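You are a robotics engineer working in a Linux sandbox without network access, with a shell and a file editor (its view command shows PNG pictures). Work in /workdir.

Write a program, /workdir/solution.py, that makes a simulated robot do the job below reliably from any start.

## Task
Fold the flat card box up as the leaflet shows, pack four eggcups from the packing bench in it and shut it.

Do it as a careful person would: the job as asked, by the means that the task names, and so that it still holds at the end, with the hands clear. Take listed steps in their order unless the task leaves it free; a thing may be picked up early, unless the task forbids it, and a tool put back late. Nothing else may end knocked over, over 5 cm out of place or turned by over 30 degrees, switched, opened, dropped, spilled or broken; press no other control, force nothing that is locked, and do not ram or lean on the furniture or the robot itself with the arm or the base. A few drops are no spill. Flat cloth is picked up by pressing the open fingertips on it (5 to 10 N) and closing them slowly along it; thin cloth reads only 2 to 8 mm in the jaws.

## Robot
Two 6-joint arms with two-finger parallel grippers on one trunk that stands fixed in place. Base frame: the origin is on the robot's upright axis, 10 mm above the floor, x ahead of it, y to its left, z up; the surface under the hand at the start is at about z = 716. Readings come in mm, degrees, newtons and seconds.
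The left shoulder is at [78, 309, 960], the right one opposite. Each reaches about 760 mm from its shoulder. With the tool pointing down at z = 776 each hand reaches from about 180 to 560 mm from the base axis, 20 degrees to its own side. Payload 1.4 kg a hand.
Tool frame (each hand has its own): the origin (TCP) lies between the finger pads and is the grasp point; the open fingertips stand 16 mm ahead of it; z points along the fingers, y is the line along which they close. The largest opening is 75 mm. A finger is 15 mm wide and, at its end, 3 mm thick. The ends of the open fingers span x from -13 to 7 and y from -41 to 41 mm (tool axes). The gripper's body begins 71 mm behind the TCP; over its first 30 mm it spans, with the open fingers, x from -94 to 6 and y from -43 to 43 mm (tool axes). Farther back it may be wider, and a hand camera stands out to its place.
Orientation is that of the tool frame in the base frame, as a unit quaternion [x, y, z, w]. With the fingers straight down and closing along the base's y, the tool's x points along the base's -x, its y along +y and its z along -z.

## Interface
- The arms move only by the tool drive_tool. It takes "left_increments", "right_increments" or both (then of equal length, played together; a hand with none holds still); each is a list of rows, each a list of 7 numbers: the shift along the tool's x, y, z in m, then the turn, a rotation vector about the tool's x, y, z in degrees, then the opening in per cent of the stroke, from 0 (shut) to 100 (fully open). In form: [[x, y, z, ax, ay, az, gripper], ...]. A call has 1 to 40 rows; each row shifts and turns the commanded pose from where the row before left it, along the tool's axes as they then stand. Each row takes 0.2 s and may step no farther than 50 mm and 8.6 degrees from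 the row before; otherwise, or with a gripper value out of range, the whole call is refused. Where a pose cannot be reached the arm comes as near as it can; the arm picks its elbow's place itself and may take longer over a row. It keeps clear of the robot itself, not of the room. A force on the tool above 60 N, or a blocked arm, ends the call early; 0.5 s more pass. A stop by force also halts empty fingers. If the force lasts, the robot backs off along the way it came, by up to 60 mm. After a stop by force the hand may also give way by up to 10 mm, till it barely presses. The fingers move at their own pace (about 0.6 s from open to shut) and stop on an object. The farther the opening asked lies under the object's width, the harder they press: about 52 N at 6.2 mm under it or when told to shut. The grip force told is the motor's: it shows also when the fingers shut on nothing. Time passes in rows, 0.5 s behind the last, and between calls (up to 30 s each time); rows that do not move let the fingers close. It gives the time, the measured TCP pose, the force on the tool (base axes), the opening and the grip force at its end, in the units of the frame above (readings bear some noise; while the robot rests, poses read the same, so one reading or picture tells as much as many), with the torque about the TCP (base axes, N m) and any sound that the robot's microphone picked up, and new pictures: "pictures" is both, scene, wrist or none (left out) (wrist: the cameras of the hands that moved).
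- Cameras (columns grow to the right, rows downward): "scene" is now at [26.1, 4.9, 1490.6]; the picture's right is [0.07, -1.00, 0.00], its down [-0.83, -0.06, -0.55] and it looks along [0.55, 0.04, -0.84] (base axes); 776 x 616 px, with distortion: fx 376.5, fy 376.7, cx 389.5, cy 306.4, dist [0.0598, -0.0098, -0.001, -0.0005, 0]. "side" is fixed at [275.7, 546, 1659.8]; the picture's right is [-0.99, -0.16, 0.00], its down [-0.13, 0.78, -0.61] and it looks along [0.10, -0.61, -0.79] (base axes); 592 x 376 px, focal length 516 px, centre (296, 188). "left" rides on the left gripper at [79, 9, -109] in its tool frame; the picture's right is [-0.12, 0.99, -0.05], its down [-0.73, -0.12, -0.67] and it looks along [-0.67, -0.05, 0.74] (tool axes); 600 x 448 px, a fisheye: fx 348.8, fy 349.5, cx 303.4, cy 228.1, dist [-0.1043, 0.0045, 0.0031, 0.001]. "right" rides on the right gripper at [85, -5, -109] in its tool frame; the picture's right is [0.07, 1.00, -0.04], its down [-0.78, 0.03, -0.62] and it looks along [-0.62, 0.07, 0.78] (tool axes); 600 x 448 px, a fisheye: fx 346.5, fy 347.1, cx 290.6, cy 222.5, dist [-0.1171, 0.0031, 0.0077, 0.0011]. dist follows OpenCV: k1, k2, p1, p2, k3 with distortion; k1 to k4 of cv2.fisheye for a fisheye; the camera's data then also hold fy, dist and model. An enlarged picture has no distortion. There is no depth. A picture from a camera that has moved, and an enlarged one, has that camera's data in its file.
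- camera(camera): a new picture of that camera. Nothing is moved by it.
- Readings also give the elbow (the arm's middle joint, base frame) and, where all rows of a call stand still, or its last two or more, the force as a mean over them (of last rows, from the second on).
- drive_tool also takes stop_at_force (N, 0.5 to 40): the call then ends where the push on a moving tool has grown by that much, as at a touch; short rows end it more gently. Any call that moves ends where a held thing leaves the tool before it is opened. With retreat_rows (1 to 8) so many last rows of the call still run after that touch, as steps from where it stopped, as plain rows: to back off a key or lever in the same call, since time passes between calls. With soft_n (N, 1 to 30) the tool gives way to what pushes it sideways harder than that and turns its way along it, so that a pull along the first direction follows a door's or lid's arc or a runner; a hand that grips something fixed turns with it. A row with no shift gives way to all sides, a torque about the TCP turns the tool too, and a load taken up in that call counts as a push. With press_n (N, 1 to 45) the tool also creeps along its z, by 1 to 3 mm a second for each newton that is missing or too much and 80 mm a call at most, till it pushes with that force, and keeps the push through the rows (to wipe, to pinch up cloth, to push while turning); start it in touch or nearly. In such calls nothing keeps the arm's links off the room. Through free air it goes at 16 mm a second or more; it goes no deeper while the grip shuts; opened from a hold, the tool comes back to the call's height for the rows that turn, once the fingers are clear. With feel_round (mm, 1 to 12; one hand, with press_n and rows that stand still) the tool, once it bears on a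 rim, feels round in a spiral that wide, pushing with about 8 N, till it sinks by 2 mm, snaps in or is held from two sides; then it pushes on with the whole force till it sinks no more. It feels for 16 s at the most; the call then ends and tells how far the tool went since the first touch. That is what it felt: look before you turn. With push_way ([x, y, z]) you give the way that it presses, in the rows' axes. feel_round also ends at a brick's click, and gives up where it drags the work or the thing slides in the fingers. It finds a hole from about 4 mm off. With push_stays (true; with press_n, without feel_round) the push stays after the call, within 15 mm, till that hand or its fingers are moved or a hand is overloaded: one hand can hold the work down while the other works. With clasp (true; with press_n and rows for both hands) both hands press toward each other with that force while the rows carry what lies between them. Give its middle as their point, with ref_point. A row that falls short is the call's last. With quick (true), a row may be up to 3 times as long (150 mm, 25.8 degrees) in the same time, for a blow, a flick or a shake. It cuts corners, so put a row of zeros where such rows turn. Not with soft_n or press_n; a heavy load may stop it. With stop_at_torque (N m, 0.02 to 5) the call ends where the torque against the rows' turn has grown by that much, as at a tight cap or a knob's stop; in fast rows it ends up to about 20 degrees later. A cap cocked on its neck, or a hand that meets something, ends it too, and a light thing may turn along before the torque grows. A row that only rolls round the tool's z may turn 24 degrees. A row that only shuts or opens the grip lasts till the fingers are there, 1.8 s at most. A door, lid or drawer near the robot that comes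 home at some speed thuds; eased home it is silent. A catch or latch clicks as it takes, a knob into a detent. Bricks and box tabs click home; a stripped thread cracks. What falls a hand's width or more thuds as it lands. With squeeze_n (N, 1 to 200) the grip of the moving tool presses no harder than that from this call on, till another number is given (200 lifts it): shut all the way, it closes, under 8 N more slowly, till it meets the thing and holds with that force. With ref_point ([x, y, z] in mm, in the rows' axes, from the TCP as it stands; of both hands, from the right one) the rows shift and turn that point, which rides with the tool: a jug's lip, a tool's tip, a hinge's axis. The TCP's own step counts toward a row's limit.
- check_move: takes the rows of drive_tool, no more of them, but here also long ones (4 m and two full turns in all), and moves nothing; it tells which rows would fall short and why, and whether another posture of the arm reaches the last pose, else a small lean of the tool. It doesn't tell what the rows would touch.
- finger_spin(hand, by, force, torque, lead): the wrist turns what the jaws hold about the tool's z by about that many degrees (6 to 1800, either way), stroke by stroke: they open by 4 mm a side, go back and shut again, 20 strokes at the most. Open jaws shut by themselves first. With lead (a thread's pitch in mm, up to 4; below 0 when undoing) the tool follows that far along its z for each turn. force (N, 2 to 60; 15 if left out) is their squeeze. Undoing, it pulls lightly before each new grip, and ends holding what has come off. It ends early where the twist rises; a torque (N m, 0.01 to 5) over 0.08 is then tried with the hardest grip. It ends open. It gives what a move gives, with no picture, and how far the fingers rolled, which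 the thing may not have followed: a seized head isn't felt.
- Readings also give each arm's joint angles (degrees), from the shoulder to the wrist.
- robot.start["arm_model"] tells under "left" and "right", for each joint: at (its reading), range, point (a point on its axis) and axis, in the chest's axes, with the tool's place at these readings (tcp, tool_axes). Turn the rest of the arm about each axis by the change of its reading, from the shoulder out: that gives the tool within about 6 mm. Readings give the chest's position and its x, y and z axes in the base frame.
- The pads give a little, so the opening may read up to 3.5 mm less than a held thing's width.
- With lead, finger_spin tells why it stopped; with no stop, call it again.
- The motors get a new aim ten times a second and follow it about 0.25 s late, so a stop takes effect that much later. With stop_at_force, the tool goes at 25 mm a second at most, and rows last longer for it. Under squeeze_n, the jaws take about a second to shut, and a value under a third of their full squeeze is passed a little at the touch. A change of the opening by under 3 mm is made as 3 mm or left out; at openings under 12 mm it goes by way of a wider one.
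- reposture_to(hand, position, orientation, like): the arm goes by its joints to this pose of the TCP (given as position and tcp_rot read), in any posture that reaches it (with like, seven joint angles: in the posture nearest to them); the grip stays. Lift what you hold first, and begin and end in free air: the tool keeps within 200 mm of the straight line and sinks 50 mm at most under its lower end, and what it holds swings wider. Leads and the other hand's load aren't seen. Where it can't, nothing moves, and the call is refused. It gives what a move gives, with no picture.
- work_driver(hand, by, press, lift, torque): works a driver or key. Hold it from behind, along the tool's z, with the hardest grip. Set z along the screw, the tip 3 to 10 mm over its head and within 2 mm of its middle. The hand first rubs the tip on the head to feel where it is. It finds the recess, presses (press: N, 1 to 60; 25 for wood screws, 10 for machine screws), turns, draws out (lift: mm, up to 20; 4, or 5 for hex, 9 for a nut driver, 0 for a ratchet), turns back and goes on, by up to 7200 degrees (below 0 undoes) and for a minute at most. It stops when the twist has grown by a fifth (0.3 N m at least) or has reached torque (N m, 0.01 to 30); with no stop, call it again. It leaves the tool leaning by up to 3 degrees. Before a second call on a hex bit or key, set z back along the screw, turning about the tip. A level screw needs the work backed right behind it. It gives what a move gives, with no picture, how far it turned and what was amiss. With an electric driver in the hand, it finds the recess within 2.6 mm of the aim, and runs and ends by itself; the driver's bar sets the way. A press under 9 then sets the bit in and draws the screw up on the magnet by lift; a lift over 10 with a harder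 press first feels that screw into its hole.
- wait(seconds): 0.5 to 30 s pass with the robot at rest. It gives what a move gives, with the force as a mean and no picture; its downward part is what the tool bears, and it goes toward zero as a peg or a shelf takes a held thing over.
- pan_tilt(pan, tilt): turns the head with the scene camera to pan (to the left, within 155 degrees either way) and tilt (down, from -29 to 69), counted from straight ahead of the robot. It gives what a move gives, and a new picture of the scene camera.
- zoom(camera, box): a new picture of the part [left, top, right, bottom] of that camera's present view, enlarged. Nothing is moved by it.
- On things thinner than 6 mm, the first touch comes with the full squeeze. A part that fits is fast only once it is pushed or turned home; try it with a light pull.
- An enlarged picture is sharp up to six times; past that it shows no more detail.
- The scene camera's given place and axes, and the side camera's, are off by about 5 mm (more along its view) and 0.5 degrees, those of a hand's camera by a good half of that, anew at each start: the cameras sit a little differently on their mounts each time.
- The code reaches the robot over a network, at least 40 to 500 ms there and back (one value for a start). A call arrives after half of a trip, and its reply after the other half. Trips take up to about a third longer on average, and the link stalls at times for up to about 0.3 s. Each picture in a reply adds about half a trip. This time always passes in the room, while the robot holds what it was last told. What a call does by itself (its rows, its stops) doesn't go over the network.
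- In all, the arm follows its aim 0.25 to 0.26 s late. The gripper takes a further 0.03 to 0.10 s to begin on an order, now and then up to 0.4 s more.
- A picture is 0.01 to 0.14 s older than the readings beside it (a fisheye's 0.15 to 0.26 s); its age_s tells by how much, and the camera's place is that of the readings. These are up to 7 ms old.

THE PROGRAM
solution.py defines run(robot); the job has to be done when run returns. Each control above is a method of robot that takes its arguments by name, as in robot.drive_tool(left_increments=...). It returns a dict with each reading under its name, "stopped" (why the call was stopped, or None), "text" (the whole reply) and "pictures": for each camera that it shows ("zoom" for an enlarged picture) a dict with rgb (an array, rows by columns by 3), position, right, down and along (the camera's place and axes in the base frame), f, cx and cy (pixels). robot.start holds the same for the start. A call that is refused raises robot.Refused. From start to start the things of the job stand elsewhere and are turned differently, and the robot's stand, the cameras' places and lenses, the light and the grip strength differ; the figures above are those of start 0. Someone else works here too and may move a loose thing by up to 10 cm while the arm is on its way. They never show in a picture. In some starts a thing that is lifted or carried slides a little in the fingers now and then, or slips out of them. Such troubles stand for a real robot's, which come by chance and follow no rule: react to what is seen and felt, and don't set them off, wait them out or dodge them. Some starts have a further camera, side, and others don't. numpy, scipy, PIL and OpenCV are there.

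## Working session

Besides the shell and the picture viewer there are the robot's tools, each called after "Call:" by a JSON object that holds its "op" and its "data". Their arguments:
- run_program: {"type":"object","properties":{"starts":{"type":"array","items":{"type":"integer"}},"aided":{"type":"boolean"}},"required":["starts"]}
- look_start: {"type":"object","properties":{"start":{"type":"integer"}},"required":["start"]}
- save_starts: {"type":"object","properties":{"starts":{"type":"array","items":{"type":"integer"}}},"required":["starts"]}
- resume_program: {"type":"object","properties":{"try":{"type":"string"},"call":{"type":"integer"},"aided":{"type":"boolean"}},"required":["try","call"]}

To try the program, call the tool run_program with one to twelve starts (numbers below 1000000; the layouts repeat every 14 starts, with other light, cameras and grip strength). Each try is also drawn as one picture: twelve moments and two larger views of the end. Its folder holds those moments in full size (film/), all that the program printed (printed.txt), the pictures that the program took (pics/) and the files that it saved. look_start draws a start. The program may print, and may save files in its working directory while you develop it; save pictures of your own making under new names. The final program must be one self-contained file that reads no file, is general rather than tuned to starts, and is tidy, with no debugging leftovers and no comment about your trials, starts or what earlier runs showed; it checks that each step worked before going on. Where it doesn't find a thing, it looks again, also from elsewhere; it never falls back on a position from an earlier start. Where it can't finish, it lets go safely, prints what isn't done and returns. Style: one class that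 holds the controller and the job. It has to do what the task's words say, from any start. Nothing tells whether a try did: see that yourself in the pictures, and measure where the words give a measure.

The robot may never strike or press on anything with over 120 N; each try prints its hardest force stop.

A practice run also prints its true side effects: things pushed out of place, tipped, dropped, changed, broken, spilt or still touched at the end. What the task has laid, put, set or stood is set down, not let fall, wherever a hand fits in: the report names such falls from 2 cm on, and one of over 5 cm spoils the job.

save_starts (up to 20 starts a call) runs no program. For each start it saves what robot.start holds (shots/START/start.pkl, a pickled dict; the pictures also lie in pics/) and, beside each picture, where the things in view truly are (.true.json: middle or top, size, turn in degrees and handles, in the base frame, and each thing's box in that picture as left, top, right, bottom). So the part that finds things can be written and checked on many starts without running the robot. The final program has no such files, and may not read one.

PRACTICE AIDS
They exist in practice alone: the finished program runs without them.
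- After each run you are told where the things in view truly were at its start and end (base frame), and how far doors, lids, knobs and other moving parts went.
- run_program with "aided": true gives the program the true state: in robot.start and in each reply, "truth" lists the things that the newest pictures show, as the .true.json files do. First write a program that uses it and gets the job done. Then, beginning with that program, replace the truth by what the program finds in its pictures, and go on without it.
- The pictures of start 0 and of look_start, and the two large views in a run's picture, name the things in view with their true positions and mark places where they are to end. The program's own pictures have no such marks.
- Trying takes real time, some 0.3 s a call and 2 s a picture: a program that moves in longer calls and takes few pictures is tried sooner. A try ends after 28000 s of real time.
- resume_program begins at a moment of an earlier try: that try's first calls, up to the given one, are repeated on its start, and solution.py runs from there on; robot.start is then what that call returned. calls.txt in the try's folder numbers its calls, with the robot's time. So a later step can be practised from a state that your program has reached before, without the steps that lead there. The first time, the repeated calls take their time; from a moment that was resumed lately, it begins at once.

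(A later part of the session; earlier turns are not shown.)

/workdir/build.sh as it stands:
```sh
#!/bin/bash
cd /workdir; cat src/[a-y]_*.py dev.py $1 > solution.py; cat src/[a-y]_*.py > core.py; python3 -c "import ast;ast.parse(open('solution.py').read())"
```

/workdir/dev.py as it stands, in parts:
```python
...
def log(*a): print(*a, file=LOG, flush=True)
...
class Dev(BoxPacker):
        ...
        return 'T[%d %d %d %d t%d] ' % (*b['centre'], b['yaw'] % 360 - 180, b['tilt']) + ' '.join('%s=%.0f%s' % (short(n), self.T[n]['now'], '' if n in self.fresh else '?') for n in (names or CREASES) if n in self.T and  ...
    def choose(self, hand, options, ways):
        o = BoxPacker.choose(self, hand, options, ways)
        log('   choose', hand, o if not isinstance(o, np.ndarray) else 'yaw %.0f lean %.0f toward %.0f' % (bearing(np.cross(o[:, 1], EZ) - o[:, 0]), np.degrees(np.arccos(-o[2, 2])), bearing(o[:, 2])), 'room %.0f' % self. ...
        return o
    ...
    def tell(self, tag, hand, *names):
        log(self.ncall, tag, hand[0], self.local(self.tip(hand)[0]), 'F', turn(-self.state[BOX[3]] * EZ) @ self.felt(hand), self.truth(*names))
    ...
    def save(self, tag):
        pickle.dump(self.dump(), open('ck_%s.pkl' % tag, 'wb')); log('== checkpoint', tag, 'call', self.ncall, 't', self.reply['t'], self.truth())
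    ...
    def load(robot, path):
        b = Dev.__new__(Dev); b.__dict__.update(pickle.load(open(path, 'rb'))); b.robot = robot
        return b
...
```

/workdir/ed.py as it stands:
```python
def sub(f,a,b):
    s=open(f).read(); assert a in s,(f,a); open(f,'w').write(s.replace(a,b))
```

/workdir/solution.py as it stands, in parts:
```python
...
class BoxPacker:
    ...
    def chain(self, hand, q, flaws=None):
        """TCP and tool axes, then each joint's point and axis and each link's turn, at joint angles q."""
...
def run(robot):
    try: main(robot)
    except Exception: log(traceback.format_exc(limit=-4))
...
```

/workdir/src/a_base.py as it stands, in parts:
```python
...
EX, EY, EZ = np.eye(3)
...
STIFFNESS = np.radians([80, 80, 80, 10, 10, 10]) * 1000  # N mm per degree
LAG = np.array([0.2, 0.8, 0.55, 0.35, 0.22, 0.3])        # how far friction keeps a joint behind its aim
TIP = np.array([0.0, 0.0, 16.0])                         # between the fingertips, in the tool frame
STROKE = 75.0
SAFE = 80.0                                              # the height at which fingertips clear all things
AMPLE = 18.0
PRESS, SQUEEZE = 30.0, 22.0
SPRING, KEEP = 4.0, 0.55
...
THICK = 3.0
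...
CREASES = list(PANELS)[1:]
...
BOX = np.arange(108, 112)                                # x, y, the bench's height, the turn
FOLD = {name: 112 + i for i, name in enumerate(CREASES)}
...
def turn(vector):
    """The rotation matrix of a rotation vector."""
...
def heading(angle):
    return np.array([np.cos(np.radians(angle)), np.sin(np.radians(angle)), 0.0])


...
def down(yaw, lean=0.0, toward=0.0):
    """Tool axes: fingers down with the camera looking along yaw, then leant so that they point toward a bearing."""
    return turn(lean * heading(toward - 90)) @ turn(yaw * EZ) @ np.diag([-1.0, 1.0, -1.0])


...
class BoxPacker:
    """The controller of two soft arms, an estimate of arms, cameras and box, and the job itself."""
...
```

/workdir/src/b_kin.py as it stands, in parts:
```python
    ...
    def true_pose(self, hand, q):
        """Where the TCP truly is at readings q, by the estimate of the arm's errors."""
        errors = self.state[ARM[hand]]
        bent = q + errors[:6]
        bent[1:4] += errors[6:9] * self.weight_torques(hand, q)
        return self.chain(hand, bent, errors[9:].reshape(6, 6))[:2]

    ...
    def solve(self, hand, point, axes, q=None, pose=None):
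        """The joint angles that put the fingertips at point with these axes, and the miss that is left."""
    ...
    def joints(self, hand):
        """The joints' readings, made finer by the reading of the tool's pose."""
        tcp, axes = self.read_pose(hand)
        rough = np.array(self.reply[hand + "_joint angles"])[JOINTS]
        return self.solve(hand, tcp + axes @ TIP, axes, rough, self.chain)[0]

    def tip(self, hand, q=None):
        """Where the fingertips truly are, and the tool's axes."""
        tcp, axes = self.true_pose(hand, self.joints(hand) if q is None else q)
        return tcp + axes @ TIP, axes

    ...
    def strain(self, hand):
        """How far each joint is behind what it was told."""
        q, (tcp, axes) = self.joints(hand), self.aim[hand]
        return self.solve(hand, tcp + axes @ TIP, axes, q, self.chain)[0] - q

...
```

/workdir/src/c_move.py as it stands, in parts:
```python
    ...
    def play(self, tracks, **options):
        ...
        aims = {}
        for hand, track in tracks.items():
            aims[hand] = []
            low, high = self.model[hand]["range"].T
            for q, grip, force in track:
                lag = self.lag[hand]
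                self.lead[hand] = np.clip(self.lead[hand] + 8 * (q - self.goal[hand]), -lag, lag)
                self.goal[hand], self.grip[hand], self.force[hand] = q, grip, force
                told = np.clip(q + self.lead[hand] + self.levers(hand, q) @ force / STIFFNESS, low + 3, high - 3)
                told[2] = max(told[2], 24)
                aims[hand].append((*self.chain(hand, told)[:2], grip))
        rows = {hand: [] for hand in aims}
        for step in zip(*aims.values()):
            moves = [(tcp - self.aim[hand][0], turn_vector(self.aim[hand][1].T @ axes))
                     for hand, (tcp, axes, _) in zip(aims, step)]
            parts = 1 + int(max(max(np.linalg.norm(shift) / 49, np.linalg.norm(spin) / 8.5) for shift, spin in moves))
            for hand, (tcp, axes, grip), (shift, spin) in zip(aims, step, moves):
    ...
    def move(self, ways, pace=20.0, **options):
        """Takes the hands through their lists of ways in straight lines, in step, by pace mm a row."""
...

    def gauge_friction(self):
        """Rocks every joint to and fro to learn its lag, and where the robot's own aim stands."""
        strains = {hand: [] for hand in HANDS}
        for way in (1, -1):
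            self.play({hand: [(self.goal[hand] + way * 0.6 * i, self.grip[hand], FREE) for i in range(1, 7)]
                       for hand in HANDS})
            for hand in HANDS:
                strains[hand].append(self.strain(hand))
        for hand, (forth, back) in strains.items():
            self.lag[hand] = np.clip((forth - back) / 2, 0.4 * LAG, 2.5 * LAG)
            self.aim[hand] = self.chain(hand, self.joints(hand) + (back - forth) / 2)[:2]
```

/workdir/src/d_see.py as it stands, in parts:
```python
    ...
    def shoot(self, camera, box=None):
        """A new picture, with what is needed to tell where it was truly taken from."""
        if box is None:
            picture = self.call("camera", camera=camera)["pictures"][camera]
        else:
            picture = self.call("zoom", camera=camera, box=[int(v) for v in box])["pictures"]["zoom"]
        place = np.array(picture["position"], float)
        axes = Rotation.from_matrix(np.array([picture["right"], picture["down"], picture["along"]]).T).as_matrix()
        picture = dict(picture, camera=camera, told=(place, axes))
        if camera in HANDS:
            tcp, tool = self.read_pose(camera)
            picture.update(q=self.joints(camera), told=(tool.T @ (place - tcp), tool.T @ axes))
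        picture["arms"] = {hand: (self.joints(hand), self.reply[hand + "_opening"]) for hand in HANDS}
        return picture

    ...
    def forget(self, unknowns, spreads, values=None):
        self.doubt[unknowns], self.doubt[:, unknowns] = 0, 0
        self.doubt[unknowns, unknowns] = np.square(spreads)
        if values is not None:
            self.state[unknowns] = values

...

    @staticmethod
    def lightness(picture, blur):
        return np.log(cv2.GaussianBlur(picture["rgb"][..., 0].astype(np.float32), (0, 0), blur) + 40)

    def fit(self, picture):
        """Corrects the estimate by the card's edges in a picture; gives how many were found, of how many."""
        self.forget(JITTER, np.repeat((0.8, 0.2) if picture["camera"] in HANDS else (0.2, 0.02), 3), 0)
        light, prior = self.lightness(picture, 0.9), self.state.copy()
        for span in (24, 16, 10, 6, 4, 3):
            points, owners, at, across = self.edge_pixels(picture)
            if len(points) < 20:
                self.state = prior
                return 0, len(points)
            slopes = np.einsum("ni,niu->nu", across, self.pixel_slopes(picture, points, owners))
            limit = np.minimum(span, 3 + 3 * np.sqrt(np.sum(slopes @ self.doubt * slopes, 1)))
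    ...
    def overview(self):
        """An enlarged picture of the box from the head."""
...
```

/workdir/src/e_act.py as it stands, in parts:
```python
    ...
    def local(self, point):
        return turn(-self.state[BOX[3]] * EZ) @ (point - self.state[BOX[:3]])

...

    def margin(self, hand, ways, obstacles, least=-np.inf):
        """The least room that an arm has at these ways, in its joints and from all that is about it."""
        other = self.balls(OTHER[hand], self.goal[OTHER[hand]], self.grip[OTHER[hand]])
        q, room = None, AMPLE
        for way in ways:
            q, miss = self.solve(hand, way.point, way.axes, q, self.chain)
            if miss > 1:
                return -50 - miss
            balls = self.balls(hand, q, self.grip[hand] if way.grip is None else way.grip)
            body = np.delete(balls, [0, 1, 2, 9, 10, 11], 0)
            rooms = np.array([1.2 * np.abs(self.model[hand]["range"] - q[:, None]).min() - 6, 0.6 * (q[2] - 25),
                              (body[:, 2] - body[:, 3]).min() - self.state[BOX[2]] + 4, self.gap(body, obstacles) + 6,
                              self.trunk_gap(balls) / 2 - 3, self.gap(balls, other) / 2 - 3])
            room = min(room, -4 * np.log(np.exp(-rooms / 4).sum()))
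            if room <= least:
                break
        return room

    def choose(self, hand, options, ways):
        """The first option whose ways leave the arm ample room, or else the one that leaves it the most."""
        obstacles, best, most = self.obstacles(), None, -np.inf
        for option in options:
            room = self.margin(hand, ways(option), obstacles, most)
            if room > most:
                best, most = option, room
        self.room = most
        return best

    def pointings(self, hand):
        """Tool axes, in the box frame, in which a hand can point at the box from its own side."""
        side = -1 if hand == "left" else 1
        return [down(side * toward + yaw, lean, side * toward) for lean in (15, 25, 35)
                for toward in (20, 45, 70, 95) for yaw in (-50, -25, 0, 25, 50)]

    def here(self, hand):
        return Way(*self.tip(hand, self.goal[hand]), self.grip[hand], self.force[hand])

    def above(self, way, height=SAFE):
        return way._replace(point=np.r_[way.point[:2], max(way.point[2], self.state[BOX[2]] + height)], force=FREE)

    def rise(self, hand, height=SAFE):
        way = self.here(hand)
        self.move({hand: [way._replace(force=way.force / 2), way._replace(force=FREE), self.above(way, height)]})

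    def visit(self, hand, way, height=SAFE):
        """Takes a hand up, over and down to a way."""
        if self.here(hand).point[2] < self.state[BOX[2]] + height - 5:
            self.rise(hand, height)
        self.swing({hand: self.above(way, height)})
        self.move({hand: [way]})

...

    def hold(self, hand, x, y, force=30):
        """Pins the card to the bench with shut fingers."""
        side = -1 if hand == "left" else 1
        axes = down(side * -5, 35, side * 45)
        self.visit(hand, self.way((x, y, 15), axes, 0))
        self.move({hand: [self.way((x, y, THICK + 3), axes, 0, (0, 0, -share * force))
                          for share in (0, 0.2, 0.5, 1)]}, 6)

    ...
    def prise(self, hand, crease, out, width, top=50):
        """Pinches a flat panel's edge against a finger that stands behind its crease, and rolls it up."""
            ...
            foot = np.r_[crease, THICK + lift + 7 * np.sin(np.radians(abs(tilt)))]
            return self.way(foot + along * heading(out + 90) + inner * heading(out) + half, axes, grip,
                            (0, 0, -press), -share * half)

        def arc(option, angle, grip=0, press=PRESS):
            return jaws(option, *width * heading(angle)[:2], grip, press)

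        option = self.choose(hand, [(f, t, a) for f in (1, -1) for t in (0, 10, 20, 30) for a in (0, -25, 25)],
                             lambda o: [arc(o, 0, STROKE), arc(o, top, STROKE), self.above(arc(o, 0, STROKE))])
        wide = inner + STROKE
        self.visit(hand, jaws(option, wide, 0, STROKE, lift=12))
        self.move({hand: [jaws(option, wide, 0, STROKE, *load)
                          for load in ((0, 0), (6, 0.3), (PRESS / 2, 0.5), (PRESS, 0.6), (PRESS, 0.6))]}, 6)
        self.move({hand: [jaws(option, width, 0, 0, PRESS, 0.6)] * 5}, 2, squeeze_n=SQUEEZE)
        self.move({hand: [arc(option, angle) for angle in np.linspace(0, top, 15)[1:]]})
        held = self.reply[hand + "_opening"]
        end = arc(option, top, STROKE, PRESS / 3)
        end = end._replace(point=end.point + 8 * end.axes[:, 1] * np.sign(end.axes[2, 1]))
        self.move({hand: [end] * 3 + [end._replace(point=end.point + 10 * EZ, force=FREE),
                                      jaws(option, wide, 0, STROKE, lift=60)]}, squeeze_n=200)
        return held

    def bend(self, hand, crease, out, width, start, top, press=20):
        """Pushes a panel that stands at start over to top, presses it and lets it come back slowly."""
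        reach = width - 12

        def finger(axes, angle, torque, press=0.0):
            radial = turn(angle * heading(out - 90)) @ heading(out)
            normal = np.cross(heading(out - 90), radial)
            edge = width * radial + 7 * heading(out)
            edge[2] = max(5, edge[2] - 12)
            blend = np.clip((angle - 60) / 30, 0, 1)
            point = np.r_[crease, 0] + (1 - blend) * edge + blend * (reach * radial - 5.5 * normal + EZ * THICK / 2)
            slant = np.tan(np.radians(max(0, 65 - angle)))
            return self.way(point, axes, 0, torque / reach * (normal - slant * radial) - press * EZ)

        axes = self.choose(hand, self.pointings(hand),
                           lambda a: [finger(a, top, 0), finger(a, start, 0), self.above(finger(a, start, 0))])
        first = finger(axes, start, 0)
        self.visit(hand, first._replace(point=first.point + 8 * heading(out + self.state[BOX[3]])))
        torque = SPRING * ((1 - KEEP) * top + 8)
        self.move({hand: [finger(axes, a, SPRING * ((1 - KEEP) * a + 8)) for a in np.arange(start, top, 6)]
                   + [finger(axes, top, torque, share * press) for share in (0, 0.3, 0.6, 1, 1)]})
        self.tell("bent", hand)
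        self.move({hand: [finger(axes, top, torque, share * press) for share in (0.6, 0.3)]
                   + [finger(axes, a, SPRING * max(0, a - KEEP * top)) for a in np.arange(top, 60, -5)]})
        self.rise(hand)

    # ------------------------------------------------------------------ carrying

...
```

```bash
cd /workdir && cat runs/022*/log.txt | tr -s ' ' | sed 's/\[ /[/g; s/ \]/]/g'
```

```text
l 0 tau [-0.1 1.1 0.2 -0. 0.1 0.] dq [-0.3 -0.1 0.2 -0.1 -0.3 -0.2] 147 [38. 37.7 6.5] [38.8 39.4 7.4] rot [0.2 -0.1 -0.] [400.1 -14.5] 1.5
l 5 tau [-0. 3.1 1.1 0.4 0.2 -0.1] dq [-0.3 -0.2 0.2 -0.4 -0.5 -0.] 146 [37.6 38.5 5.5] [38.7 39.1 7.1] rot [0.5 -0.2 -0.2] [400.1 -14.5] 6.7
l 10 tau [-0.1 5.3 2.3 0.9 0.4 -0.1] dq [-0.3 -0.2 0.2 -0.4 -0.6 0.1] 145 [37.3 39.6 4.3] [38.9 39.4 6.6] rot [0.7 -0.2 -0.2] [400.1 -14.6] 13.3
l 15 tau [-0. 7.5 3.4 1.3 0.6 -0.2] dq [-0.3 -0.1 -0. -0.7 -0.8 0.2] 143 [36.1 40.7 3.5] [39.2 39.1 6.5] rot [1. -0.5 -0.3] [400.1 -14.6] 16.7
l 20 tau [-0.1 9.7 4.7 1.7 0.8 -0.3] dq [-0.3 -0.1 -0.1 -1. -0.9 0.3] 138 [34.5 41.9 2.4] [38.6 39.1 6.5] rot [1.3 -0.7 -0.3] [400.1 -14.6] 22.2
l 25 tau [-0. 11. 6.1 2. 1.1 -0.4] dq [-0.2 -0.8 -0.2 -1.1 -0.9 0.5] 121 [30.1 44.5 -3.5] [38.2 39.4 7.1] rot [1.8 -1.6 -0.3] [400.1 -14.5] 26.1
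l 30 tau [-0.1 13.1 7.6 2.4 1.3 -0.4] dq [-0.2 -0.8 -0.2 -1.3 -1. 0.6] 115 [29.5 45.6 -4.1] [38.1 39.7 6.9] rot [2. -1.7 -0.3] [400.2 -14.6] 29.7
l 15 tau [0.3 7.4 3.5 1.3 0.8 -0.3] dq [-0.3 -0.2 0.1 -0.7 -0.8 0.2] 145 [36.3 40.7 3.6] [38.9 39.7 6.8] rot [1. -0.4 -0.3] [400.2 -14.7] 19.1
l 0 tau [-0. 0.6 -0. 0.1 0.1 -0.] dq [-0.3 -0.1 0.1 -0.1 -0.3 -0.1] 147 [38.8 37.6 6.5] [39.4 38.8 7.3] rot [0.2 -0. -0.2] [400.9 -16.8] 1.1
l 0 tau [-0.4 1.7 -0.2 0. -0.1 0.] dq [-0.1 -0.1 0.1 0.2 -0. -0.3] 156 [-43.3 18.5 7.7] [-43.4 19.8 7.9] rot [0.1 0. 0.] [401.7 -17.8] 1.1
l 5 tau [-0.2 3.6 -0.2 0.2 0.2 -0.] dq [-0. -0.1 0. 0.2 -0.2 -0.2] 156 [-42.6 19.5 7.2] [-43.2 19.7 8.2] rot [0.1 -0.1 0.1] [401.8 -17.9] 8.1
l 10 tau [-0. 5.2 1.5 0.2 0.5 -0.] dq [-0. -0.1 0. 0.1 -0.5 -0.1] 154 [-42.4 20.8 6.4] [-43.2 19.7 7.7] rot [0.1 -0.5 0.1] [401.8 -17.9] 13.0
l 15 tau [-0.2 7. 2.6 0.2 0.8 -0.] dq [-0.1 -0.1 -0. 0.1 -0.6 -0.2] 154 [-43.2 20.8 5.6] [-43.2 19.9 7.5] rot [0.1 -0.6 0.1] [401.8 -17.9] 19.2
l 20 tau [-0.1 8.9 3.7 0.3 1.1 -0.] dq [-0.1 -0.2 -0.1 0.1 -0.8 -0.1] 154 [-42.9 21.6 5.4] [-42.9 19.7 7.8] rot [0.1 -0.8 0.1] [401.8 -17.9] 24.4
l 25 tau [-0.2 10.7 4.4 0.4 1.4 -0.1] dq [-0.2 -0.2 -0.3 0. -0.9 -0.2] 153 [-44.9 22.9 3.7] [-43. 20. 7.6] rot [-0.2 -1. 0.3] [401.8 -17.9] 26.7
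l 30 tau [-0.1 12.1 5.2 0.5 1.7 -0.] dq [-0.1 -0.6 -0.5 -0.1 -1. -0.1] 149 [-47.4 25.7 -0.4] [-43. 19.9 7.5] rot [-0.7 -1.3 0.8] [401.8 -17.9] 30.7
l 15 tau [0.3 6.9 2.5 0.3 1. -0.] dq [-0.2 -0.2 -0. 0.2 -0.7 -0.2] 155 [-43.1 20.7 5.9] [-43.1 19.9 8.] rot [0.1 -0.7 0.] [401.9 -17.9] 18.2
l 0 tau [0.5 1.2 -0.5 0. 0.1 0.] dq [-0.1 -0.1 0.1 0.3 -0.1 -0.3] 155 [-42. 19.1 8.] [-42.7 20.1 8.6] rot [0.2 0. 0.1] [402.2 -18.8] 1.2
l 0 tau [-0.1 0.9 0.6 0. 0.1 0.] dq [-0.1 0.1 -0.3 0.3 -0.2 -0.] 185 [-40. 57.1 5.3] [-39.7 56.9 5.8] rot [0.2 0.1 -0.1] [402.2 -18.8] 1.1
l 5 tau [-0.1 2.6 1.2 -0.2 0. 0.] dq [-0.1 0.1 -0.3 0.3 -0.2 -0.] 180 [-40.3 57.2 4.1] [-40. 57. 4.7] rot [0.2 0.1 -0.1] [402.2 -18.8] 5.7
l 10 tau [-0.1 4.5 1.9 -0.5 -0. 0.] dq [-0.1 0.1 -0.4 0.4 -0.2 -0.] 183 [-40.4 57.4 3.9] [-40. 57.1 4.8] rot [0.2 0.1 -0.1] [402.2 -18.8] 11.0
l 15 tau [-0.2 6.1 2.9 -0.8 -0.1 0.] dq [-0.1 0. -0.3 0.4 -0.1 -0.] 183 [-40.7 57. 3.5] [-40. 56.9 4.7] rot [0.1 0. -0.1] [402.2 -18.8] 16.2
l 20 tau [-0.2 7.9 3.5 -1.1 -0.1 -0.] dq [-0.1 0.1 -0.5 0.4 -0. -0.] 181 [-41.1 57.1 3.2] [-40. 56.7 4.5] rot [0.1 0. -0.1] [402.2 -18.8] 20.2
l 25 tau [-0.3 10. 4. -1.3 -0.1 -0.] dq [-0.1 0.1 -0.5 0.5 -0.1 -0.] 180 [-41.2 57.2 3.] [-39.9 56.8 4.5] rot [0.1 0. -0.1] [402.3 -18.8] 25.7
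l 30 tau [-0.2 11.5 5. -1.6 -0.2 -0.] dq [-0.1 -0.1 -0.5 0.4 -0. -0.] 180 [-41.6 57.8 2.] [-39.8 56.9 4.5] rot [0. -0.2 -0.] [402.2 -18.8] 30.6
l 15 tau [-0.2 6.1 2.8 -0.8 -0.1 -0.] dq [-0.1 0.1 -0.4 0.3 -0.1 -0.1] 179 [-40.5 57.1 3.4] [-39.8 56.9 4.3] rot [0.1 0. -0.] [402.1 -18.8] 16.3
l 0 tau [-0.1 0.4 1. -0.1 0.1 0.] dq [-0.1 0.1 -0.3 0.3 -0.2 -0.] 187 [-42.4 58.9 5.] [-42.1 58.8 5.4] rot [0.2 0.1 -0.1] [402.2 -18.8] 1.6
r 0 tau [-0.1 1.3 -0.7 0.1 -0. 0.] dq [-0.1 -0.2 0.4 -0.5 0.3 0.] 114 [35.6 -39.5 6.7] [36.5 -41.3 7.3] rot [0.2 -0.5 0.1] [402.2 -18.7] 2.5
r 5 tau [-0.3 3.3 0.4 0.5 0.1 -0.1] dq [-0.4 -0.2 0.3 -0.5 -0. -0.1] 117 [35.2 -39.8 5.5] [37.5 -41.7 7.1] rot [-0.1 -0.5 0.1] [402.1 -18.8] 5.6
r 10 tau [-0.5 5. 2.1 1. 0.3 -0.2] dq [-0.3 -0.4 0.4 -0.7 -0. 0.] 114 [34. -40.6 4.4] [36.6 -41.7 7.1] rot [-0.3 -0.7 0.2] [402.1 -18.8] 9.2
r 15 tau [-0.5 7. 3.2 1.5 0.5 -0.3] dq [-0.4 -0.4 0.2 -0.9 -0.2 -0.1] 116 [32.6 -41.6 2.7] [37.6 -42.1 6.8] rot [-0.6 -1. 0.1] [402.1 -18.8] 15.3
r 20 tau [-0.2 8.8 4.2 2. 0.7 -0.4] dq [-0.1 -0.5 0. -1.1 -0.2 -0.] 113 [31.1 -44.8 0.4] [37.1 -42.1 6.2] rot [-1. -1.4 -0.2] [402.1 -18.8] 21.3
r 25 tau [-0.3 10.5 5.3 2.5 1. -0.5] dq [-0.2 -0.8 -0.2 -1.2 -0.2 0.] 109 [28.6 -45.4 -2.4] [37.5 -41.8 6.4] rot [-1.2 -1.8 -0.1] [402.1 -18.7] 23.6
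r 30 tau [-0.1 12.1 6.3 3.1 1.2 -0.5] dq [0. 0. 0. 0. 0. 0.] 0 [26.6 -46.6 -5.3] [26.6 -46.6 -5.3] rot [0. 0. 0.] [402.1 -18.8] 27.0
r 15 tau [-0.3 6.8 3. 1.6 0.6 -0.3] dq [-0.3 -0.5 0.3 -1. -0. 0.1] 112 [32.4 -41.7 2.3] [36.9 -41.9 6.5] rot [-0.5 -1.1 0.1] [402.2 -18.7] 19.4
r 0 tau [-0.2 0.8 -0.1 0. 0. -0.] dq [-0.2 -0.2 0.4 -0.5 0.2 0.] 114 [35.9 -38.1 6.8] [37. -40.1 7.4] rot [0.1 -0.5 0.1] [402.6 -18.2] 2.4
r 0 tau [-0.1 1.5 -0.6 0.1 -0.1 -0.1] dq [-0.2 -0.2 0.3 0.2 0.1 -0.2] 121 [-44.3 -20.1 7.6] [-44.7 -22.8 7.5] rot [-0.1 0.2 0.2] [403.2 -17.9] 2.9
r 5 tau [-0.1 2.8 0.3 0.1 0.3 -0.] dq [-0.2 -0.2 0.2 0.2 0. -0.1] 125 [-44.2 -20.8 7.2] [-44.6 -22.6 7.6] rot [-0.1 0.1 0.2] [403.1 -17.9] 7.2
r 10 tau [-0.3 4.4 1.6 0.2 0.5 -0.1] dq [-0.5 -0.4 0.5 0.1 -0.3 -0.3] 127 [-44.5 -21.3 6.] [-44.7 -24.5 7.1] rot [-0. -0.3 0.2] [403.2 -17.9] 11.5
r 15 tau [-0.1 5.8 3.6 0.3 0.9 -0.] dq [-0.5 -0.6 0.8 -0.2 -0.4 -0.4] 121 [-44.2 -22.1 5.2] [-45. -25.2 6.8] rot [0.1 -0.4 -0.] [403.1 -17.9] 15.3
r 20 tau [-0.2 7.4 4.7 0.5 1.2 -0.1] dq [-0.5 -0.5 0.5 -0.1 -0.4 -0.2] 126 [-45.2 -22.3 4.6] [-44.4 -24.1 7.2] rot [0.2 -0.5 0.1] [403.2 -17.9] 22.9
r 25 tau [-0.3 9.2 5.1 0.7 1.5 -0.1] dq [-0.5 -0.6 0.1 -0.2 -0.5 -0.2] 125 [-48.2 -24.2 2.6] [-44.4 -24. 7.] rot [0.7 -0.7 -0.2] [403.1 -17.8] 27.5
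r 30 tau [-0.6 10.5 5.7 0.9 1.8 -0.1] dq [-0.3 -1.1 -0.2 -0.4 -0.4 0.] 118 [-51. -26.3 -1.3] [-44.3 -22.4 7.] rot [1.3 -1. -0.6] [403.2 -17.9] 29.5
r 15 tau [-0.6 6.1 2.9 0.4 0.8 -0.2] dq [-0.5 -0.5 0.6 -0.1 -0.4 -0.3] 126 [-44.9 -21.6 5.3] [-44.8 -24.2 7.] rot [0.1 -0.4 0.1] [403.1 -17.9] 17.1
r 0 tau [-0.2 0.8 -0.2 -0. -0. -0.1] dq [-0.3 -0.2 0.5 0.1 0.1 -0.2] 127 [-41.6 -18.1 8.6] [-42.3 -21.9 8.2] rot [-0.1 0.2 0.3] [404.2 -16.6] 0.0
r 0 tau [-0.1 1.7 -0.4 0.1 -0. 0.] dq [-0. 0.1 -0.1 0.4 -0.1 -0.] 156 [-40.3 -59.9 8.4] [-41.1 -60.8 8.3] rot [-0.1 0.3 0.] [404.2 -16.5] 1.3
r 5 tau [-0.1 2.4 0.2 -0.1 -0. 0.] dq [-0.1 0. 0. 0.3 -0.1 -0.] 156 [-41. -60.2 3.5] [-42. -61.4 3.7] rot [-0.1 0.3 0.] [404.2 -16.6] 5.1
r 10 tau [0. 4.1 0.9 -0.3 0. 0.] dq [-0. -0.1 0.1 0.3 0. -0.] 155 [-40.9 -60.4 2.9] [-41.9 -61.5 3.6] rot [-0. 0.3 -0.] [404.2 -16.6] 9.0
r 15 tau [-0.2 5.6 1.9 -0.5 -0. 0.] dq [-0.1 -0.1 -0. 0.4 -0. -0.] 154 [-41.3 -60.4 2.5] [-42. -61.4 3.8] rot [-0.1 0.3 0.] [404.3 -16.5] 14.3
r 20 tau [-0.1 7.2 2.4 -0.7 -0. -0.] dq [-0. -0.2 -0.1 0.5 0. -0.] 153 [-41.3 -60.4 2.] [-41.9 -61.3 3.7] rot [-0. 0.3 -0.] [404.2 -16.5] 17.9
r 25 tau [-0.3 9. 3. -0.9 -0.1 -0.] dq [-0.1 -0.2 -0.1 0.5 -0. -0.1] 152 [-41.7 -60.1 1.5] [-41.8 -61.3 3.6] rot [-0. 0.2 0.] [404.2 -16.5] 23.8
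r 30 tau [-0.3 10.3 4.5 -1.2 -0.1 -0.] dq [-0.1 -0.3 -0.1 0.6 0. -0.] 151 [-41.7 -60.2 1.1] [-41.9 -61.2 4.] rot [-0. 0.2 0.] [404.2 -16.6] 29.6
r 15 tau [-0.1 5.2 2.3 -0.6 -0. 0.] dq [0. -0.1 -0. 0.4 0. -0.1] 153 [-40.8 -60.6 2.4] [-41.8 -61.4 3.7] rot [-0. 0.3 -0.1] [404.2 -16.6] 15.0
r 0 tau [-0.2 0.1 0.2 0. -0. 0.] dq [0. 0.1 -0. 0.3 -0.1 -0.] 156 [-41.2 -60.9 3.9] [-42.6 -61.9 3.6] rot [-0.1 0.4 -0.] [404.1 -16.7] 0.2
```

```bash
cd /workdir && python3 - <<'E'
from ed import sub
sub('src/a_base.py','LAG = np','''FLEX = np.array([0.03, 0.03, 0.06, 0.45, 0.55, 0.55]) / 1000  # degrees per N mm that the readings don't show
LAG = np''')
sub('src/b_kin.py','''    def tip(self''','''    def posture(self, hand):
        """The joint angles without what the load has added to their readings."""
        return self.joints(hand) - FLEX * STIFFNESS * self.strain(hand)

    def tip(self''')
sub('src/b_kin.py','self.true_pose(hand, self.joints(hand) if q is None else q)','self.true_pose(hand, self.posture(hand) if q is None else q)')
sub('src/c_move.py','''                told = np.clip(q + self.lead[hand] + self.levers(hand, q) @ force / STIFFNESS, low + 3, high - 3)''','''                told = q + self.lead[hand] + self.levers(hand, q) @ force * (1 / STIFFNESS + FLEX)
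                told = np.clip(told, low + 3, high - 3)''')
sub('src/d_see.py','q=self.joints(camera)','q=self.posture(camera)')
sub('src/d_see.py','(self.joints(hand), self.reply','(self.posture(hand), self.reply')
sub('src/c_move.py','''    def gauge_friction''','''    def insist(self, hand, way, most=10.0, within=2.5, tries=4):
        """Goes to a way against what resists, pushing harder till the hand is there; gives the way with that push."""
        for _ in range(tries):
            self.move({hand: [way]}, 8)
            miss = way.point - self.tip(hand)[0]
            if np.linalg.norm(miss) < within:
                break
            levers = self.levers(hand, self.goal[hand])[:, :3]
            push = way.force[:3] + 1.2 * np.linalg.solve(levers.T @ np.radians(levers / STIFFNESS[:, None]), miss)
            way = way._replace(force=np.r_[push * min(1, most / np.linalg.norm(push)), way.force[3:]])
        return way

    def gauge_friction''')
s=open('src/e_act.py').read()
i,j=s.index('    def pointings'),s.index('    def here')
s=s[:i]+'''    @staticmethod
    def pointings(hand, *pushes):
        """Tool axes for a shut hand that comes from its own side; first those whose fingers overhang least."""
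        side = -1 if hand == "left" else 1
        edges = np.array([(x, y, -1) for x in (0, -0.89) for y in (-0.19, 0.19)])

        def overhang(axes):
            rising = edges @ axes.T
            return max(0, *(np.max(rising @ heading(push) / rising[:, 2]) for push in pushes))

        return sorted((down(side * toward + yaw, lean, side * toward) for lean in (25, 35, 15)
                       for toward in range(15, 121, 15) for yaw in (0, -25, 25, -50, 50, -75, 75)), key=overhang)

'''+s[j:]
i,j=s.index('    def bend'),s.index('    # ------------------------------------------------------------------ carrying')
s=s[:i]+'''    def bend(self, hand, crease, out, width, start, top, press=16):
        """Pushes a panel that stands at start over to top, presses it and lets it come back slowly."""
        reach = 0.62 * width

        def finger(axes, angle, push=0.0, press=0.0):
            radial = turn(angle * heading(out - 90)) @ heading(out)
            normal = np.cross(heading(out - 90), radial)
            if angle < 90:
                point = width * radial + 7 * heading(out)
                point[2] = np.interp(angle, (start + 10, 80), (5, reach))
                normal = -heading(out)
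            else:
                point = reach * radial - 5.5 * normal + EZ * THICK / 2
            return self.way(np.r_[crease, 0] + point, axes, 0, push * normal - press * EZ)

        axes = self.choose(hand, self.pointings(hand, out + 180),
                           lambda a: [finger(a, top), finger(a, start), self.above(finger(a, start))], 8)
        first = finger(axes, start)
        self.visit(hand, first._replace(point=first.point + 8 * heading(out + self.state[BOX[3]])))
        way = finger(axes, start, 2)
        for angle in np.linspace(start + 10, 90, 4):
            way = self.insist(hand, finger(axes, angle)._replace(force=way.force), tries=2 if angle < 90 else 4)
            self.tell("a %.0f %s" % (angle, self.local(way.point)), hand)
        push = np.linalg.norm(way.force[:2]) / 100
        self.move({hand: [finger(axes, a, push * (a + 10)) for a in np.arange(95, top, 6)]
                   + [finger(axes, top, push * top, share * max(0, press - push * top)) for share in (0, 0.5, 1, 1)]})
        self.tell("bent", hand)
        self.move({hand: [finger(axes, a, push * max(0, a - KEEP * top) / (1 - KEEP)) for a in np.arange(top, 65, -5)]})
        self.rise(hand)

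'''+s[j:]
s=s.replace('def margin(self, hand, ways, obstacles, least=-np.inf):','def margin(self, hand, ways, obstacles, least=-np.inf):').replace('q, room = None, AMPLE','q, room = None, np.inf')
s=s.replace('def choose(self, hand, options, ways):','def choose(self, hand, options, ways, ample=15):').replace('''                best, most = option, room
''','''                best, most = option, room
            if room > ample:
                break
''')
open('src/e_act.py','w').write(s)
sub('src/a_base.py','AMPLE = 18.0\nPRESS, SQUEEZE = 30.0, 22.0','PRESS, SQUEEZE = 24.0, 14.0')
sub('dev.py','''options, ways):
        o = BoxPacker.choose(self, hand, options, ways)''','''options, ways, *a):
        o = BoxPacker.choose(self, hand, options, ways, *a)''')
sub('src/e_act.py','self.above(arc(o, 0, STROKE))])','self.above(arc(o, 0, STROKE))], 6)')
sub('src/e_act.py','x, y, force=30','x, y, force=24')
sub('src/e_act.py','''        self.move({hand: [arc(option, angle) for angle in np.linspace(0, top, 15)[1:]]})
''','''        self.tell("g %.1f" % self.reply[hand + "_opening"], hand)
        self.move({hand: [arc(option, angle) for angle in np.linspace(0, top, 15)[1:]]})
        self.tell("g %.1f" % self.reply[hand + "_opening"], hand)
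''')
E
cat >> e4.py <<'E'
def look(b):
    for n in CREASES:
        if n in b.T: b.state[FOLD[n]]=b.T[n]['now']
    b.forget(BOX[[0,1,3]],(6,6,2)); BoxPacker.fit(b,b.overview())
E
cat > e5.py <<'E'
def main(robot):
    b=Dev.load(robot,'/workdir/runs/021_start4/ck_a.pkl')
    b.visit('left',b.way((0,-100,120),down(-70,15,-70),75)); b.shoot('left')
    b.hold('left',0,-160)
    b.visit('right',b.way((0,-280,130),down(70,15,70),75)); b.shoot('right')
    for name,org,out,wid in (('far wing',(77,-225),0,41.6),('near wing',(-77,-225),180,41.6),('flap',(0,-299),-90,40)):
        for i in range(3):
            h=b.prise('right',org,out,wid); look(b); b.tell('prised %.1f'%h,'right',name)
            if b.T[name]['now']>15: break
        b.bend('right',np.add(org,(0,10*(out!=-90))),out,wid,b.T[name]['now'],175); look(b); b.tell('rest','right')
    b.save('b')
E
./build.sh "e4.py e5.py"
```

```text
(no output)
```

Call:
{"op": "resume_program", "data": {"try": "021_start4", "call": 128, "aided": true}}

```text
start 4: the program ran to its end; ended at 251 s after 0 calls; force stops 0; side effects: none; picture: runs/023_start4/film.png
truly, at the start (base frame, mm): flat card box middle [351.0, -161.0, 718.0], turned 171.0 degrees; eggcup middle [532.0, 34.0, 735.0], turned -174.0 degrees; flat card box inside top [351.0, -163.0, 720.0], turned 171.0 degrees; eggcup middle [316.0, 134.0, 735.0], turned 69.0 degrees; eggcup middle [448.0, 103.0, 735.0], turned 138.0 degrees; eggcup middle [262.0, 31.0, 735.0], turned -32.0 degrees; flat card box right side middle [245.0, -144.0, 718.0], turned to -0.0 degrees (shut 90.0, open 0.0); flat card box inner wall middle [377.0, 7.0, 718.0], turned to -0.0 degrees (shut 90.0, open 0.0); flat card box wall top middle [373.0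, -22.0, 718.0], turned to -0.0 degrees (shut 90.0, open 0.0); flat card box right back ear middle [228.0, -255.0, 718.0], turned to 0.0 degrees (shut 90.0, open 0.0); flat card box back wall middle [334.0, -272.0, 718.0], turned to -0.0 degrees (shut 90.0, open 0.0); flat card box right front ear middle [263.0, -33.0, 718.0], turned to -0.0 degrees (shut 90.0, open 0.0); flat card box front wall middle [369.0, -50.0, 718.0], turned to -0.0 degrees (shut 90.0, open 0.0); flat card box left side middle [457.0, -178.0, 718.0], turned to -0.0 degrees (shut 90.0, open 0.0); flat card box left back ear middle [440.0, -288.0, 718.0], turned to 0.0 degrees (shut 90.0, open 0.0); flat card box left front ear middle [474.0, -66.0, 718.0], turned to -0.0 degrees (shut 90.0, open 0.0)
truly, at the end (base frame, mm): flat card box middle [397.0, -16.0, 718.0], turned 177.0 degrees; eggcup middle [474.0, 300.0, 735.0], turned 165.0 degrees; flat card box inside top [397.0, -17.0, 720.0], turned 177.0 degrees; eggcup middle [393.0, 322.0, 735.0], turned 106.0 degrees; eggcup middle [553.0, 268.0, 735.0], turned -147.0 degrees; eggcup middle [305.0, 321.0, 735.0], turned 25.0 degrees; paperweight middle [307.0, 731.0, 763.0], turned -19.0 degrees; folded green t-shirt middle [267.0, 758.0, 746.0]; folded green t-shirt middle [271.0, 751.0, 726.0]; flat card box lid flap middle [382.0, -337.0, 718.0], turned to 0.0 degrees (shut 90.0, open 0.0); flat card box right lid wing middle [290.0, -233.0, 718.0], turned to 0.0 degrees (shut 90.0, open 0.0); saucer middle [519.0, 743.0, 729.0], turned -32.0 degrees
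truly, parts that move: flat card box right side turns from 90 (shut) to 0 (open) degrees: -0 at the start, -0 to -0 on the way, -0 at the end; flat card box inner wall turns from 90 (shut) to 0 (open) degrees: -0 at the start, -0 to -0 on the way, -0 at the end; flat card box wall top turns from 90 (shut) to 0 (open) degrees: -0 at the start, -0 to -0 on the way, -0 at the end; flat card box right back ear turns from 90 (shut) to 0 (open) degrees: 0 at the start, 0 to 0 on the way, 0 at the end; flat card box back wall turns from 90 (shut) to 0 (open) degrees: -0 at the start, -0 to -0 on the way, -0 at the end; flat card box right front ear turns from 90 (shut) to 0 (open) degrees: -0 at the start, -0 to -0 on the way, -0 at the end; flat card box front wall turns from 90 (shut) to 0 (open) degrees: -0 at the start, -0 to -0 on the way, -0 at the end; flat card box left side turns from 90 (shut) to 0 (open) degrees: -0 at the start, -0 to -0 on the way, -0 at the end
```

```bash
cd /workdir && cat > lg.sh <<'E'
#!/bin/bash
cd /workdir; d=$(ls -d runs/${1:-}* | tail -1); cat $d/log.txt | tr -s ' ' | sed 's/\[ /[/g; s/ \]/]/g'; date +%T
E
chmod +x lg.sh; ./lg.sh
```

```text
Traceback (most recent call last):
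 File "solution.py", line 908, in run
 try: main(robot)
 ~~~~^^^^^^^
 File "solution.py", line 933, in main
 b.visit('left',b.way((0,-100,120),down(-70,15,-70),75)); b.shoot('left')
 ~~~~~~~^^^^^^^^^^^^^^^^^^^^^^^^^^^^^^^^^^^^^^^^^^^^^^^^
 File "solution.py", line 712, in visit
 self.swing({hand: self.above(way, height)})
 ~~~~~~~~~~^^^^^^^^^^^^^^^^^^^^^^^^^^^^^^^^^
 File "solution.py", line 398, in swing
 raise RuntimeError(f"the {hand} hand cannot reach {way.point.round()}")
RuntimeError: the left hand cannot reach [395. -114. 841.]

17:17:57
```

```bash
cd /workdir && cat > dry.py <<'E'
"""dry run of solution.py with an ideal arm and no vision"""
import os,sys,pickle,numpy as np
os.makedirs('/workdir/tmp/dry',exist_ok=True); os.chdir('/workdir/tmp/dry'); open('log.txt','w').close(); sys.path.insert(0,'/workdir')
import solution as S
from scipy.spatial.transform import Rotation
start=pickle.load(open('/workdir/shots/4/start.pkl','rb'))
class Any(dict):
    def __missing__(s,k): return {'now':20.}
def call(b,control,**k):
    b.ncall+=1; r=dict(start,stopped=None); b.T=Any(); b.fresh=set()
    if hasattr(b,'goal'):
      for h in S.HANDS:
        t,A=b.chain(h,b.goal[h])[:2]; r[h+'_position']=t; r[h+'_tcp_rot']=Rotation.from_matrix(A).as_quat(); r[h+'_joint angles']=np.insert(b.goal[h],2,0); r[h+'_opening']=b.grip[h]
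    r['pictures']=dict(start['pictures'],zoom=start['pictures']['scene']); b.reply=r; return r
S.Dev.call=call; S.Dev.shoot=S.BoxPacker.shoot; S.Dev.fit=S.BoxPacker.fit=lambda b,p,*a,**k:(100,100); S.Dev.tell=lambda *a:0; S.Dev.save=lambda *a:0; S.truebox=lambda b:b.state[S.BOX[[0,1,3]]]; S.look=lambda *a,**k:0
class R: start=start
S.run(R); print(open('log.txt').read())
E
sed -i "s/(0,-100,120),down(-70,15,-70)/(0,60,140),down(-60,20,-60)/" e5.py; ./build.sh "e4.py e5.py"; python3 dry.py
```

```text
   choose right (1, 20, -25) room 9
   choose right yaw 30 lean 15 toward 105 room 11
   choose right (-1, 20, 25) room 9
   choose right yaw 30 lean 35 toward 105 room 8
   choose right (1, 0, 0) room 16
   choose right yaw -60 lean 25 toward 15 room 24
```

Call:
{"op": "resume_program", "data": {"try": "021_start4", "call": 128, "aided": true}}

```text
start 4: the program ran to its end; ended at 458 s after 107 calls; force stops 0; side effects: cup box lid is still touched; picture: runs/024_start4/film.png
truly, at the start (base frame, mm): flat card box middle [351.0, -161.0, 718.0], turned 171.0 degrees; eggcup middle [532.0, 34.0, 735.0], turned -174.0 degrees; flat card box inside top [351.0, -163.0, 720.0], turned 171.0 degrees; eggcup middle [316.0, 134.0, 735.0], turned 69.0 degrees; eggcup middle [448.0, 103.0, 735.0], turned 138.0 degrees; eggcup middle [262.0, 31.0, 735.0], turned -32.0 degrees; flat card box right side middle [245.0, -144.0, 718.0], turned to -0.0 degrees (shut 90.0, open 0.0); flat card box inner wall middle [377.0, 7.0, 718.0], turned to -0.0 degrees (shut 90.0, open 0.0); flat card box wall top middle [373.0, -22.0, 718.0], turned to -0.0 degrees (shut 90.0, open 0.0); flat card box right back ear middle [228.0, -255.0, 718.0], turned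 to 0.0 degrees (shut 90.0, open 0.0); flat card box back wall middle [334.0, -272.0, 718.0], turned to -0.0 degrees (shut 90.0, open 0.0); flat card box right front ear middle [263.0, -33.0, 718.0], turned to -0.0 degrees (shut 90.0, open 0.0); flat card box front wall middle [369.0, -50.0, 718.0], turned to -0.0 degrees (shut 90.0, open 0.0); flat card box left side middle [457.0, -178.0, 718.0], turned to -0.0 degrees (shut 90.0, open 0.0); flat card box left back ear middle [440.0, -288.0, 718.0], turned to 0.0 degrees (shut 90.0, open 0.0); flat card box left front ear middle [474.0, -66.0, 718.0], turned to -0.0 degrees (shut 90.0, open 0.0)
truly, at the end (base frame, mm): flat card box middle [390.0, -14.0, 718.0], turned -179.0 degrees; eggcup middle [474.0, 300.0, 735.0], turned 165.0 degrees; flat card box inside top [390.0, -16.0, 720.0], turned -179.0 degrees; eggcup middle [393.0, 322.0, 735.0], turned 106.0 degrees; eggcup middle [553.0, 268.0, 735.0], turned -147.0 degrees; eggcup middle [305.0, 321.0, 735.0], turned 25.0 degrees; flat card box back wall middle [391.0, -126.0, 718.0], turned to -0.0 degrees (shut 90.0, open 0.0); flat card box lid middle [392.0, -233.0, 718.0], turned to 0.0 degrees (shut 90.0, open 0.0); flat card box lid flap middle [394.0, -327.0, 735.0], turned to 54.1 degrees (shut 90.0, open 0.0); flat card box right back ear middle [284.0, -127.0, 718.0], turned to 0.0 degrees (shut 90.0, open 0.0); flat card box right lid wing middle [296.0, -238.0, 718.0], turned to 0.2 degrees (shut 90.0, open 0.0); flat card box left back ear middle [498.0, -124.0, 718.0], turned to 0.0 degrees (shut 90.0, open 0.0); flat card box left lid wing middle [489.0, -235.0, 718.0], turned to 0.1 degrees (shut 90.0, open 0.0); flat card box right side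 middle [282.0, -15.0, 718.0], turned to 0.0 degrees (shut 90.0, open 0.0); flat card box left side middle [497.0, -13.0, 718.0], turned to 0.0 degrees (shut 90.0, open 0.0); flat card box front wall middle [388.0, 98.0, 718.0], turned to 0.0 degrees (shut 90.0, open 0.0)
truly, parts that move: flat card box right side turns from 90 (shut) to 0 (open) degrees: -0 at the start, -0 to -0 on the way, 0 at the end; flat card box inner wall turns from 90 (shut) to 0 (open) degrees: -0 at the start, -0 to -0 on the way, -0 at the end; flat card box wall top turns from 90 (shut) to 0 (open) degrees: -0 at the start, -0 to -0 on the way, 0 at the end; flat card box right back ear turns from 90 (shut) to 0 (open) degrees: 0 at the start, 0 to 0 on the way, 0 at the end; flat card box back wall turns from 90 (shut) to 0 (open) degrees: -0 at the start, -0.1 to -0 on the way, -0 at the end; flat card box right front ear turns from 90 (shut) to 0 (open) degrees: -0 at the start, -0 to -0 on the way, 0 at the end; flat card box front wall turns from 90 (shut) to 0 (open) degrees: -0 at the start, -0 to -0 on the way, 0 at the end; flat card box left side turns from 90 (shut) to 0 (open) degrees: -0 at the start, -0 to -0 on the way, 0 at the end
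```

```bash
cd /workdir && ./lg.sh
```

```text
 choose right (1, 20, -25) room 9
141 g 69.9 r [88.7 -248.9 3.9] F [1.5 0.2 -24.4] T[397 -16 718 -2 t0] 
142 g 25.4 r [62.3 -249.9 10.4] F [1.2 -0.4 -22.1] T[397 -16 718 -2 t0] 
144 prised 25.4 r [90. -247.9 66.6] F [-0. -0.1 0.7] T[397 -16 718 -2 t0] FW=0
 choose right (1, 20, -25) room 9
149 g 69.3 r [88.5 -249.1 3.5] F [1.6 0.2 -23.5] T[396 -16 718 -2 t0] 
150 g 19.2 r [60.1 -248.6 9.3] F [-0.4 -0.8 -20.4] T[396 -16 718 -2 t0] 
152 prised 19.2 r [89.5 -248.1 67.1] F [-0.5 -0.2 2.8] T[396 -16 718 -2 t0] FW=0
 choose right (1, 20, -25) room 10
157 g 71.5 r [86.9 -247.6 3.7] F [1.5 0. -22.7] T[396 -16 718 -2 t0] 
158 g 0.0 r [47.9 -248.5 3.9] F [0.4 -0.7 -20.7] T[396 -16 718 -2 t0] 
160 prised 0.0 r [90. -247.1 66.4] F [-0.7 -0.5 3.2] T[396 -16 718 -2 t0] FW=0
 choose right yaw 30 lean 15 toward 105 room 8
165 a 10 [124.9 -215. 5.] r [115.5 -213.9 3.8] F [1.1 -0.5 1.9] T[396 -16 718 -2 t0] 
167 a 37 [117.3 -215. 12.9] r [114.3 -215. 13.4] F [-0.1 -0.6 3.2] T[396 -16 718 -2 t0] 
168 a 63 [102.6 -215. 20.9] r [104.7 -215.9 20.4] F [0.2 -0.2 0.7] T[396 -16 718 -2 t0] 
169 a 90 [82.5 -215. 27.3] r [83.7 -216.1 28.] F [0.2 -0.2 0.9] T[396 -16 718 -2 t0] 
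170 bent r [48.1 -216.9 3.5] F [-0.4 0. -14.3] T[396 -16 718 -2 t0] 
173 rest r [97.1 -216.8 78.6] F [0.2 -0.5 2.7] T[396 -16 718 -2 t0] 
 choose right (-1, 20, 25) room 9
177 g 58.2 r [-91. -249.1 2.6] F [-2.7 -1.3 -14.3] T[397 -17 718 -2 t0] 
178 g 18.5 r [-66.7 -250.3 9.5] F [0.1 -0.2 -16.1] T[397 -17 718 -2 t0] 
180 prised 18.5 r [-93.3 -250.6 62.6] F [-0. -0.5 -0.2] T[397 -17 718 -2 t0] NW=0
 choose right (-1, 20, 25) room 9
185 g 58.2 r [-89.9 -252.4 2.7] F [-2.5 -0.8 -18.1] T[397 -17 718 -3 t0] 
186 g 14.0 r [-63.9 -252.8 8.5] F [-0.2 0.4 -16.9] T[397 -17 718 -3 t0] 
188 prised 14.0 r [-91.4 -248.3 63.5] F [-0.1 -0.6 1.6] T[397 -17 718 -3 t0] NW=0
 choose right (-1, 20, 25) room 9
193 g 60.2 r [-89.3 -249.8 2.3] F [-2.5 -1.3 -17.2] T[398 -18 718 -3 t0] 
194 g 11.4 r [-61.5 -249.6 8.2] F [0.4 -0.1 -14.9] T[398 -18 718 -3 t0] 
196 prised 11.4 r [-91.8 -249.8 62.2] F [-0.6 -0.9 2.7] T[398 -18 718 -3 t0] NW=0
 choose right yaw 75 lean 35 toward 75 room 9
201 a 10 [-124.9 -215. 5.] r [-115.5 -213.6 7.] F [-0.3 0.8 -3.9] T[398 -18 718 -3 t0] 
203 a 37 [-117.3 -215. 12.9] r [-114.9 -215.4 12.8] F [-1. -2.6 6.] T[398 -18 718 -3 t0] 
205 a 63 [-102.6 -215. 20.9] r [-100. -214.7 21.5] F [-2. -3.2 7.7] T[398 -18 718 -3 t0] 
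207 a 90 [-82.5 -215. 27.3] r [-82. -215.3 26.5] F [-0.7 -1. 2.6] T[398 -18 718 -3 t0] 
208 bent r [-54.7 -215.3 6.8] F [-1.2 -2. -9.5] T[398 -18 718 -3 t0] 
211 rest r [-98.8 -213.8 80.9] F [-0.3 -0.9 1.6] T[398 -18 718 -3 t0] 
 choose right (1, 0, 0) room 16
215 g 65.7 r [-2.8 -307.5 1.3] F [-0.4 -1.8 -24.8] T[398 -20 718 -3 t0] 
216 g 51.7 r [-2.8 -307.2 17.9] F [0.9 0.8 -18.6] T[398 -20 718 -3 t0] flap=44
218 prised 51.7 r [-1.8 -307.6 59.1] F [0.3 -0.2 5.] T[398 -20 718 -3 t0] flap=19
 choose right yaw -60 lean 25 toward 15 room 25
223 a 29 [-0. -341. 5.] r [-3.2 -341.2 4.1] F [2.4 3.6 -5.9] T[398 -20 718 -3 t0] flap=17
225 a 49 [0. -332.1 12.9] r [-0.7 -337.9 11.8] F [2.4 6.2 -1.5] T[396 -18 718 -2 t0] flap=29
227 a 70 [0. -319.9 20.8] r [8.5 -322.3 25.8] F [1.8 7.6 -4.7] T[391 -15 718 0 t0] flap=54
231 a 90 [0. -304.5 26.3] r [-6.9 -302.6 23.9] F [-1. 1.1 -1.] T[390 -14 718 1 t0] flap=83
232 bent r [-2.6 -297.6 1.8] F [-0.5 3.7 -15.3] T[390 -14 718 1 t0] flap=98
235 rest r [-15.7 -324. 78.4] F [-0.6 0.2 0.5] T[390 -14 718 1 t0] flap=54
== checkpoint b call 235 t 457.2 T[390 -14 718 1 t0] flap=54
17:23:34
```

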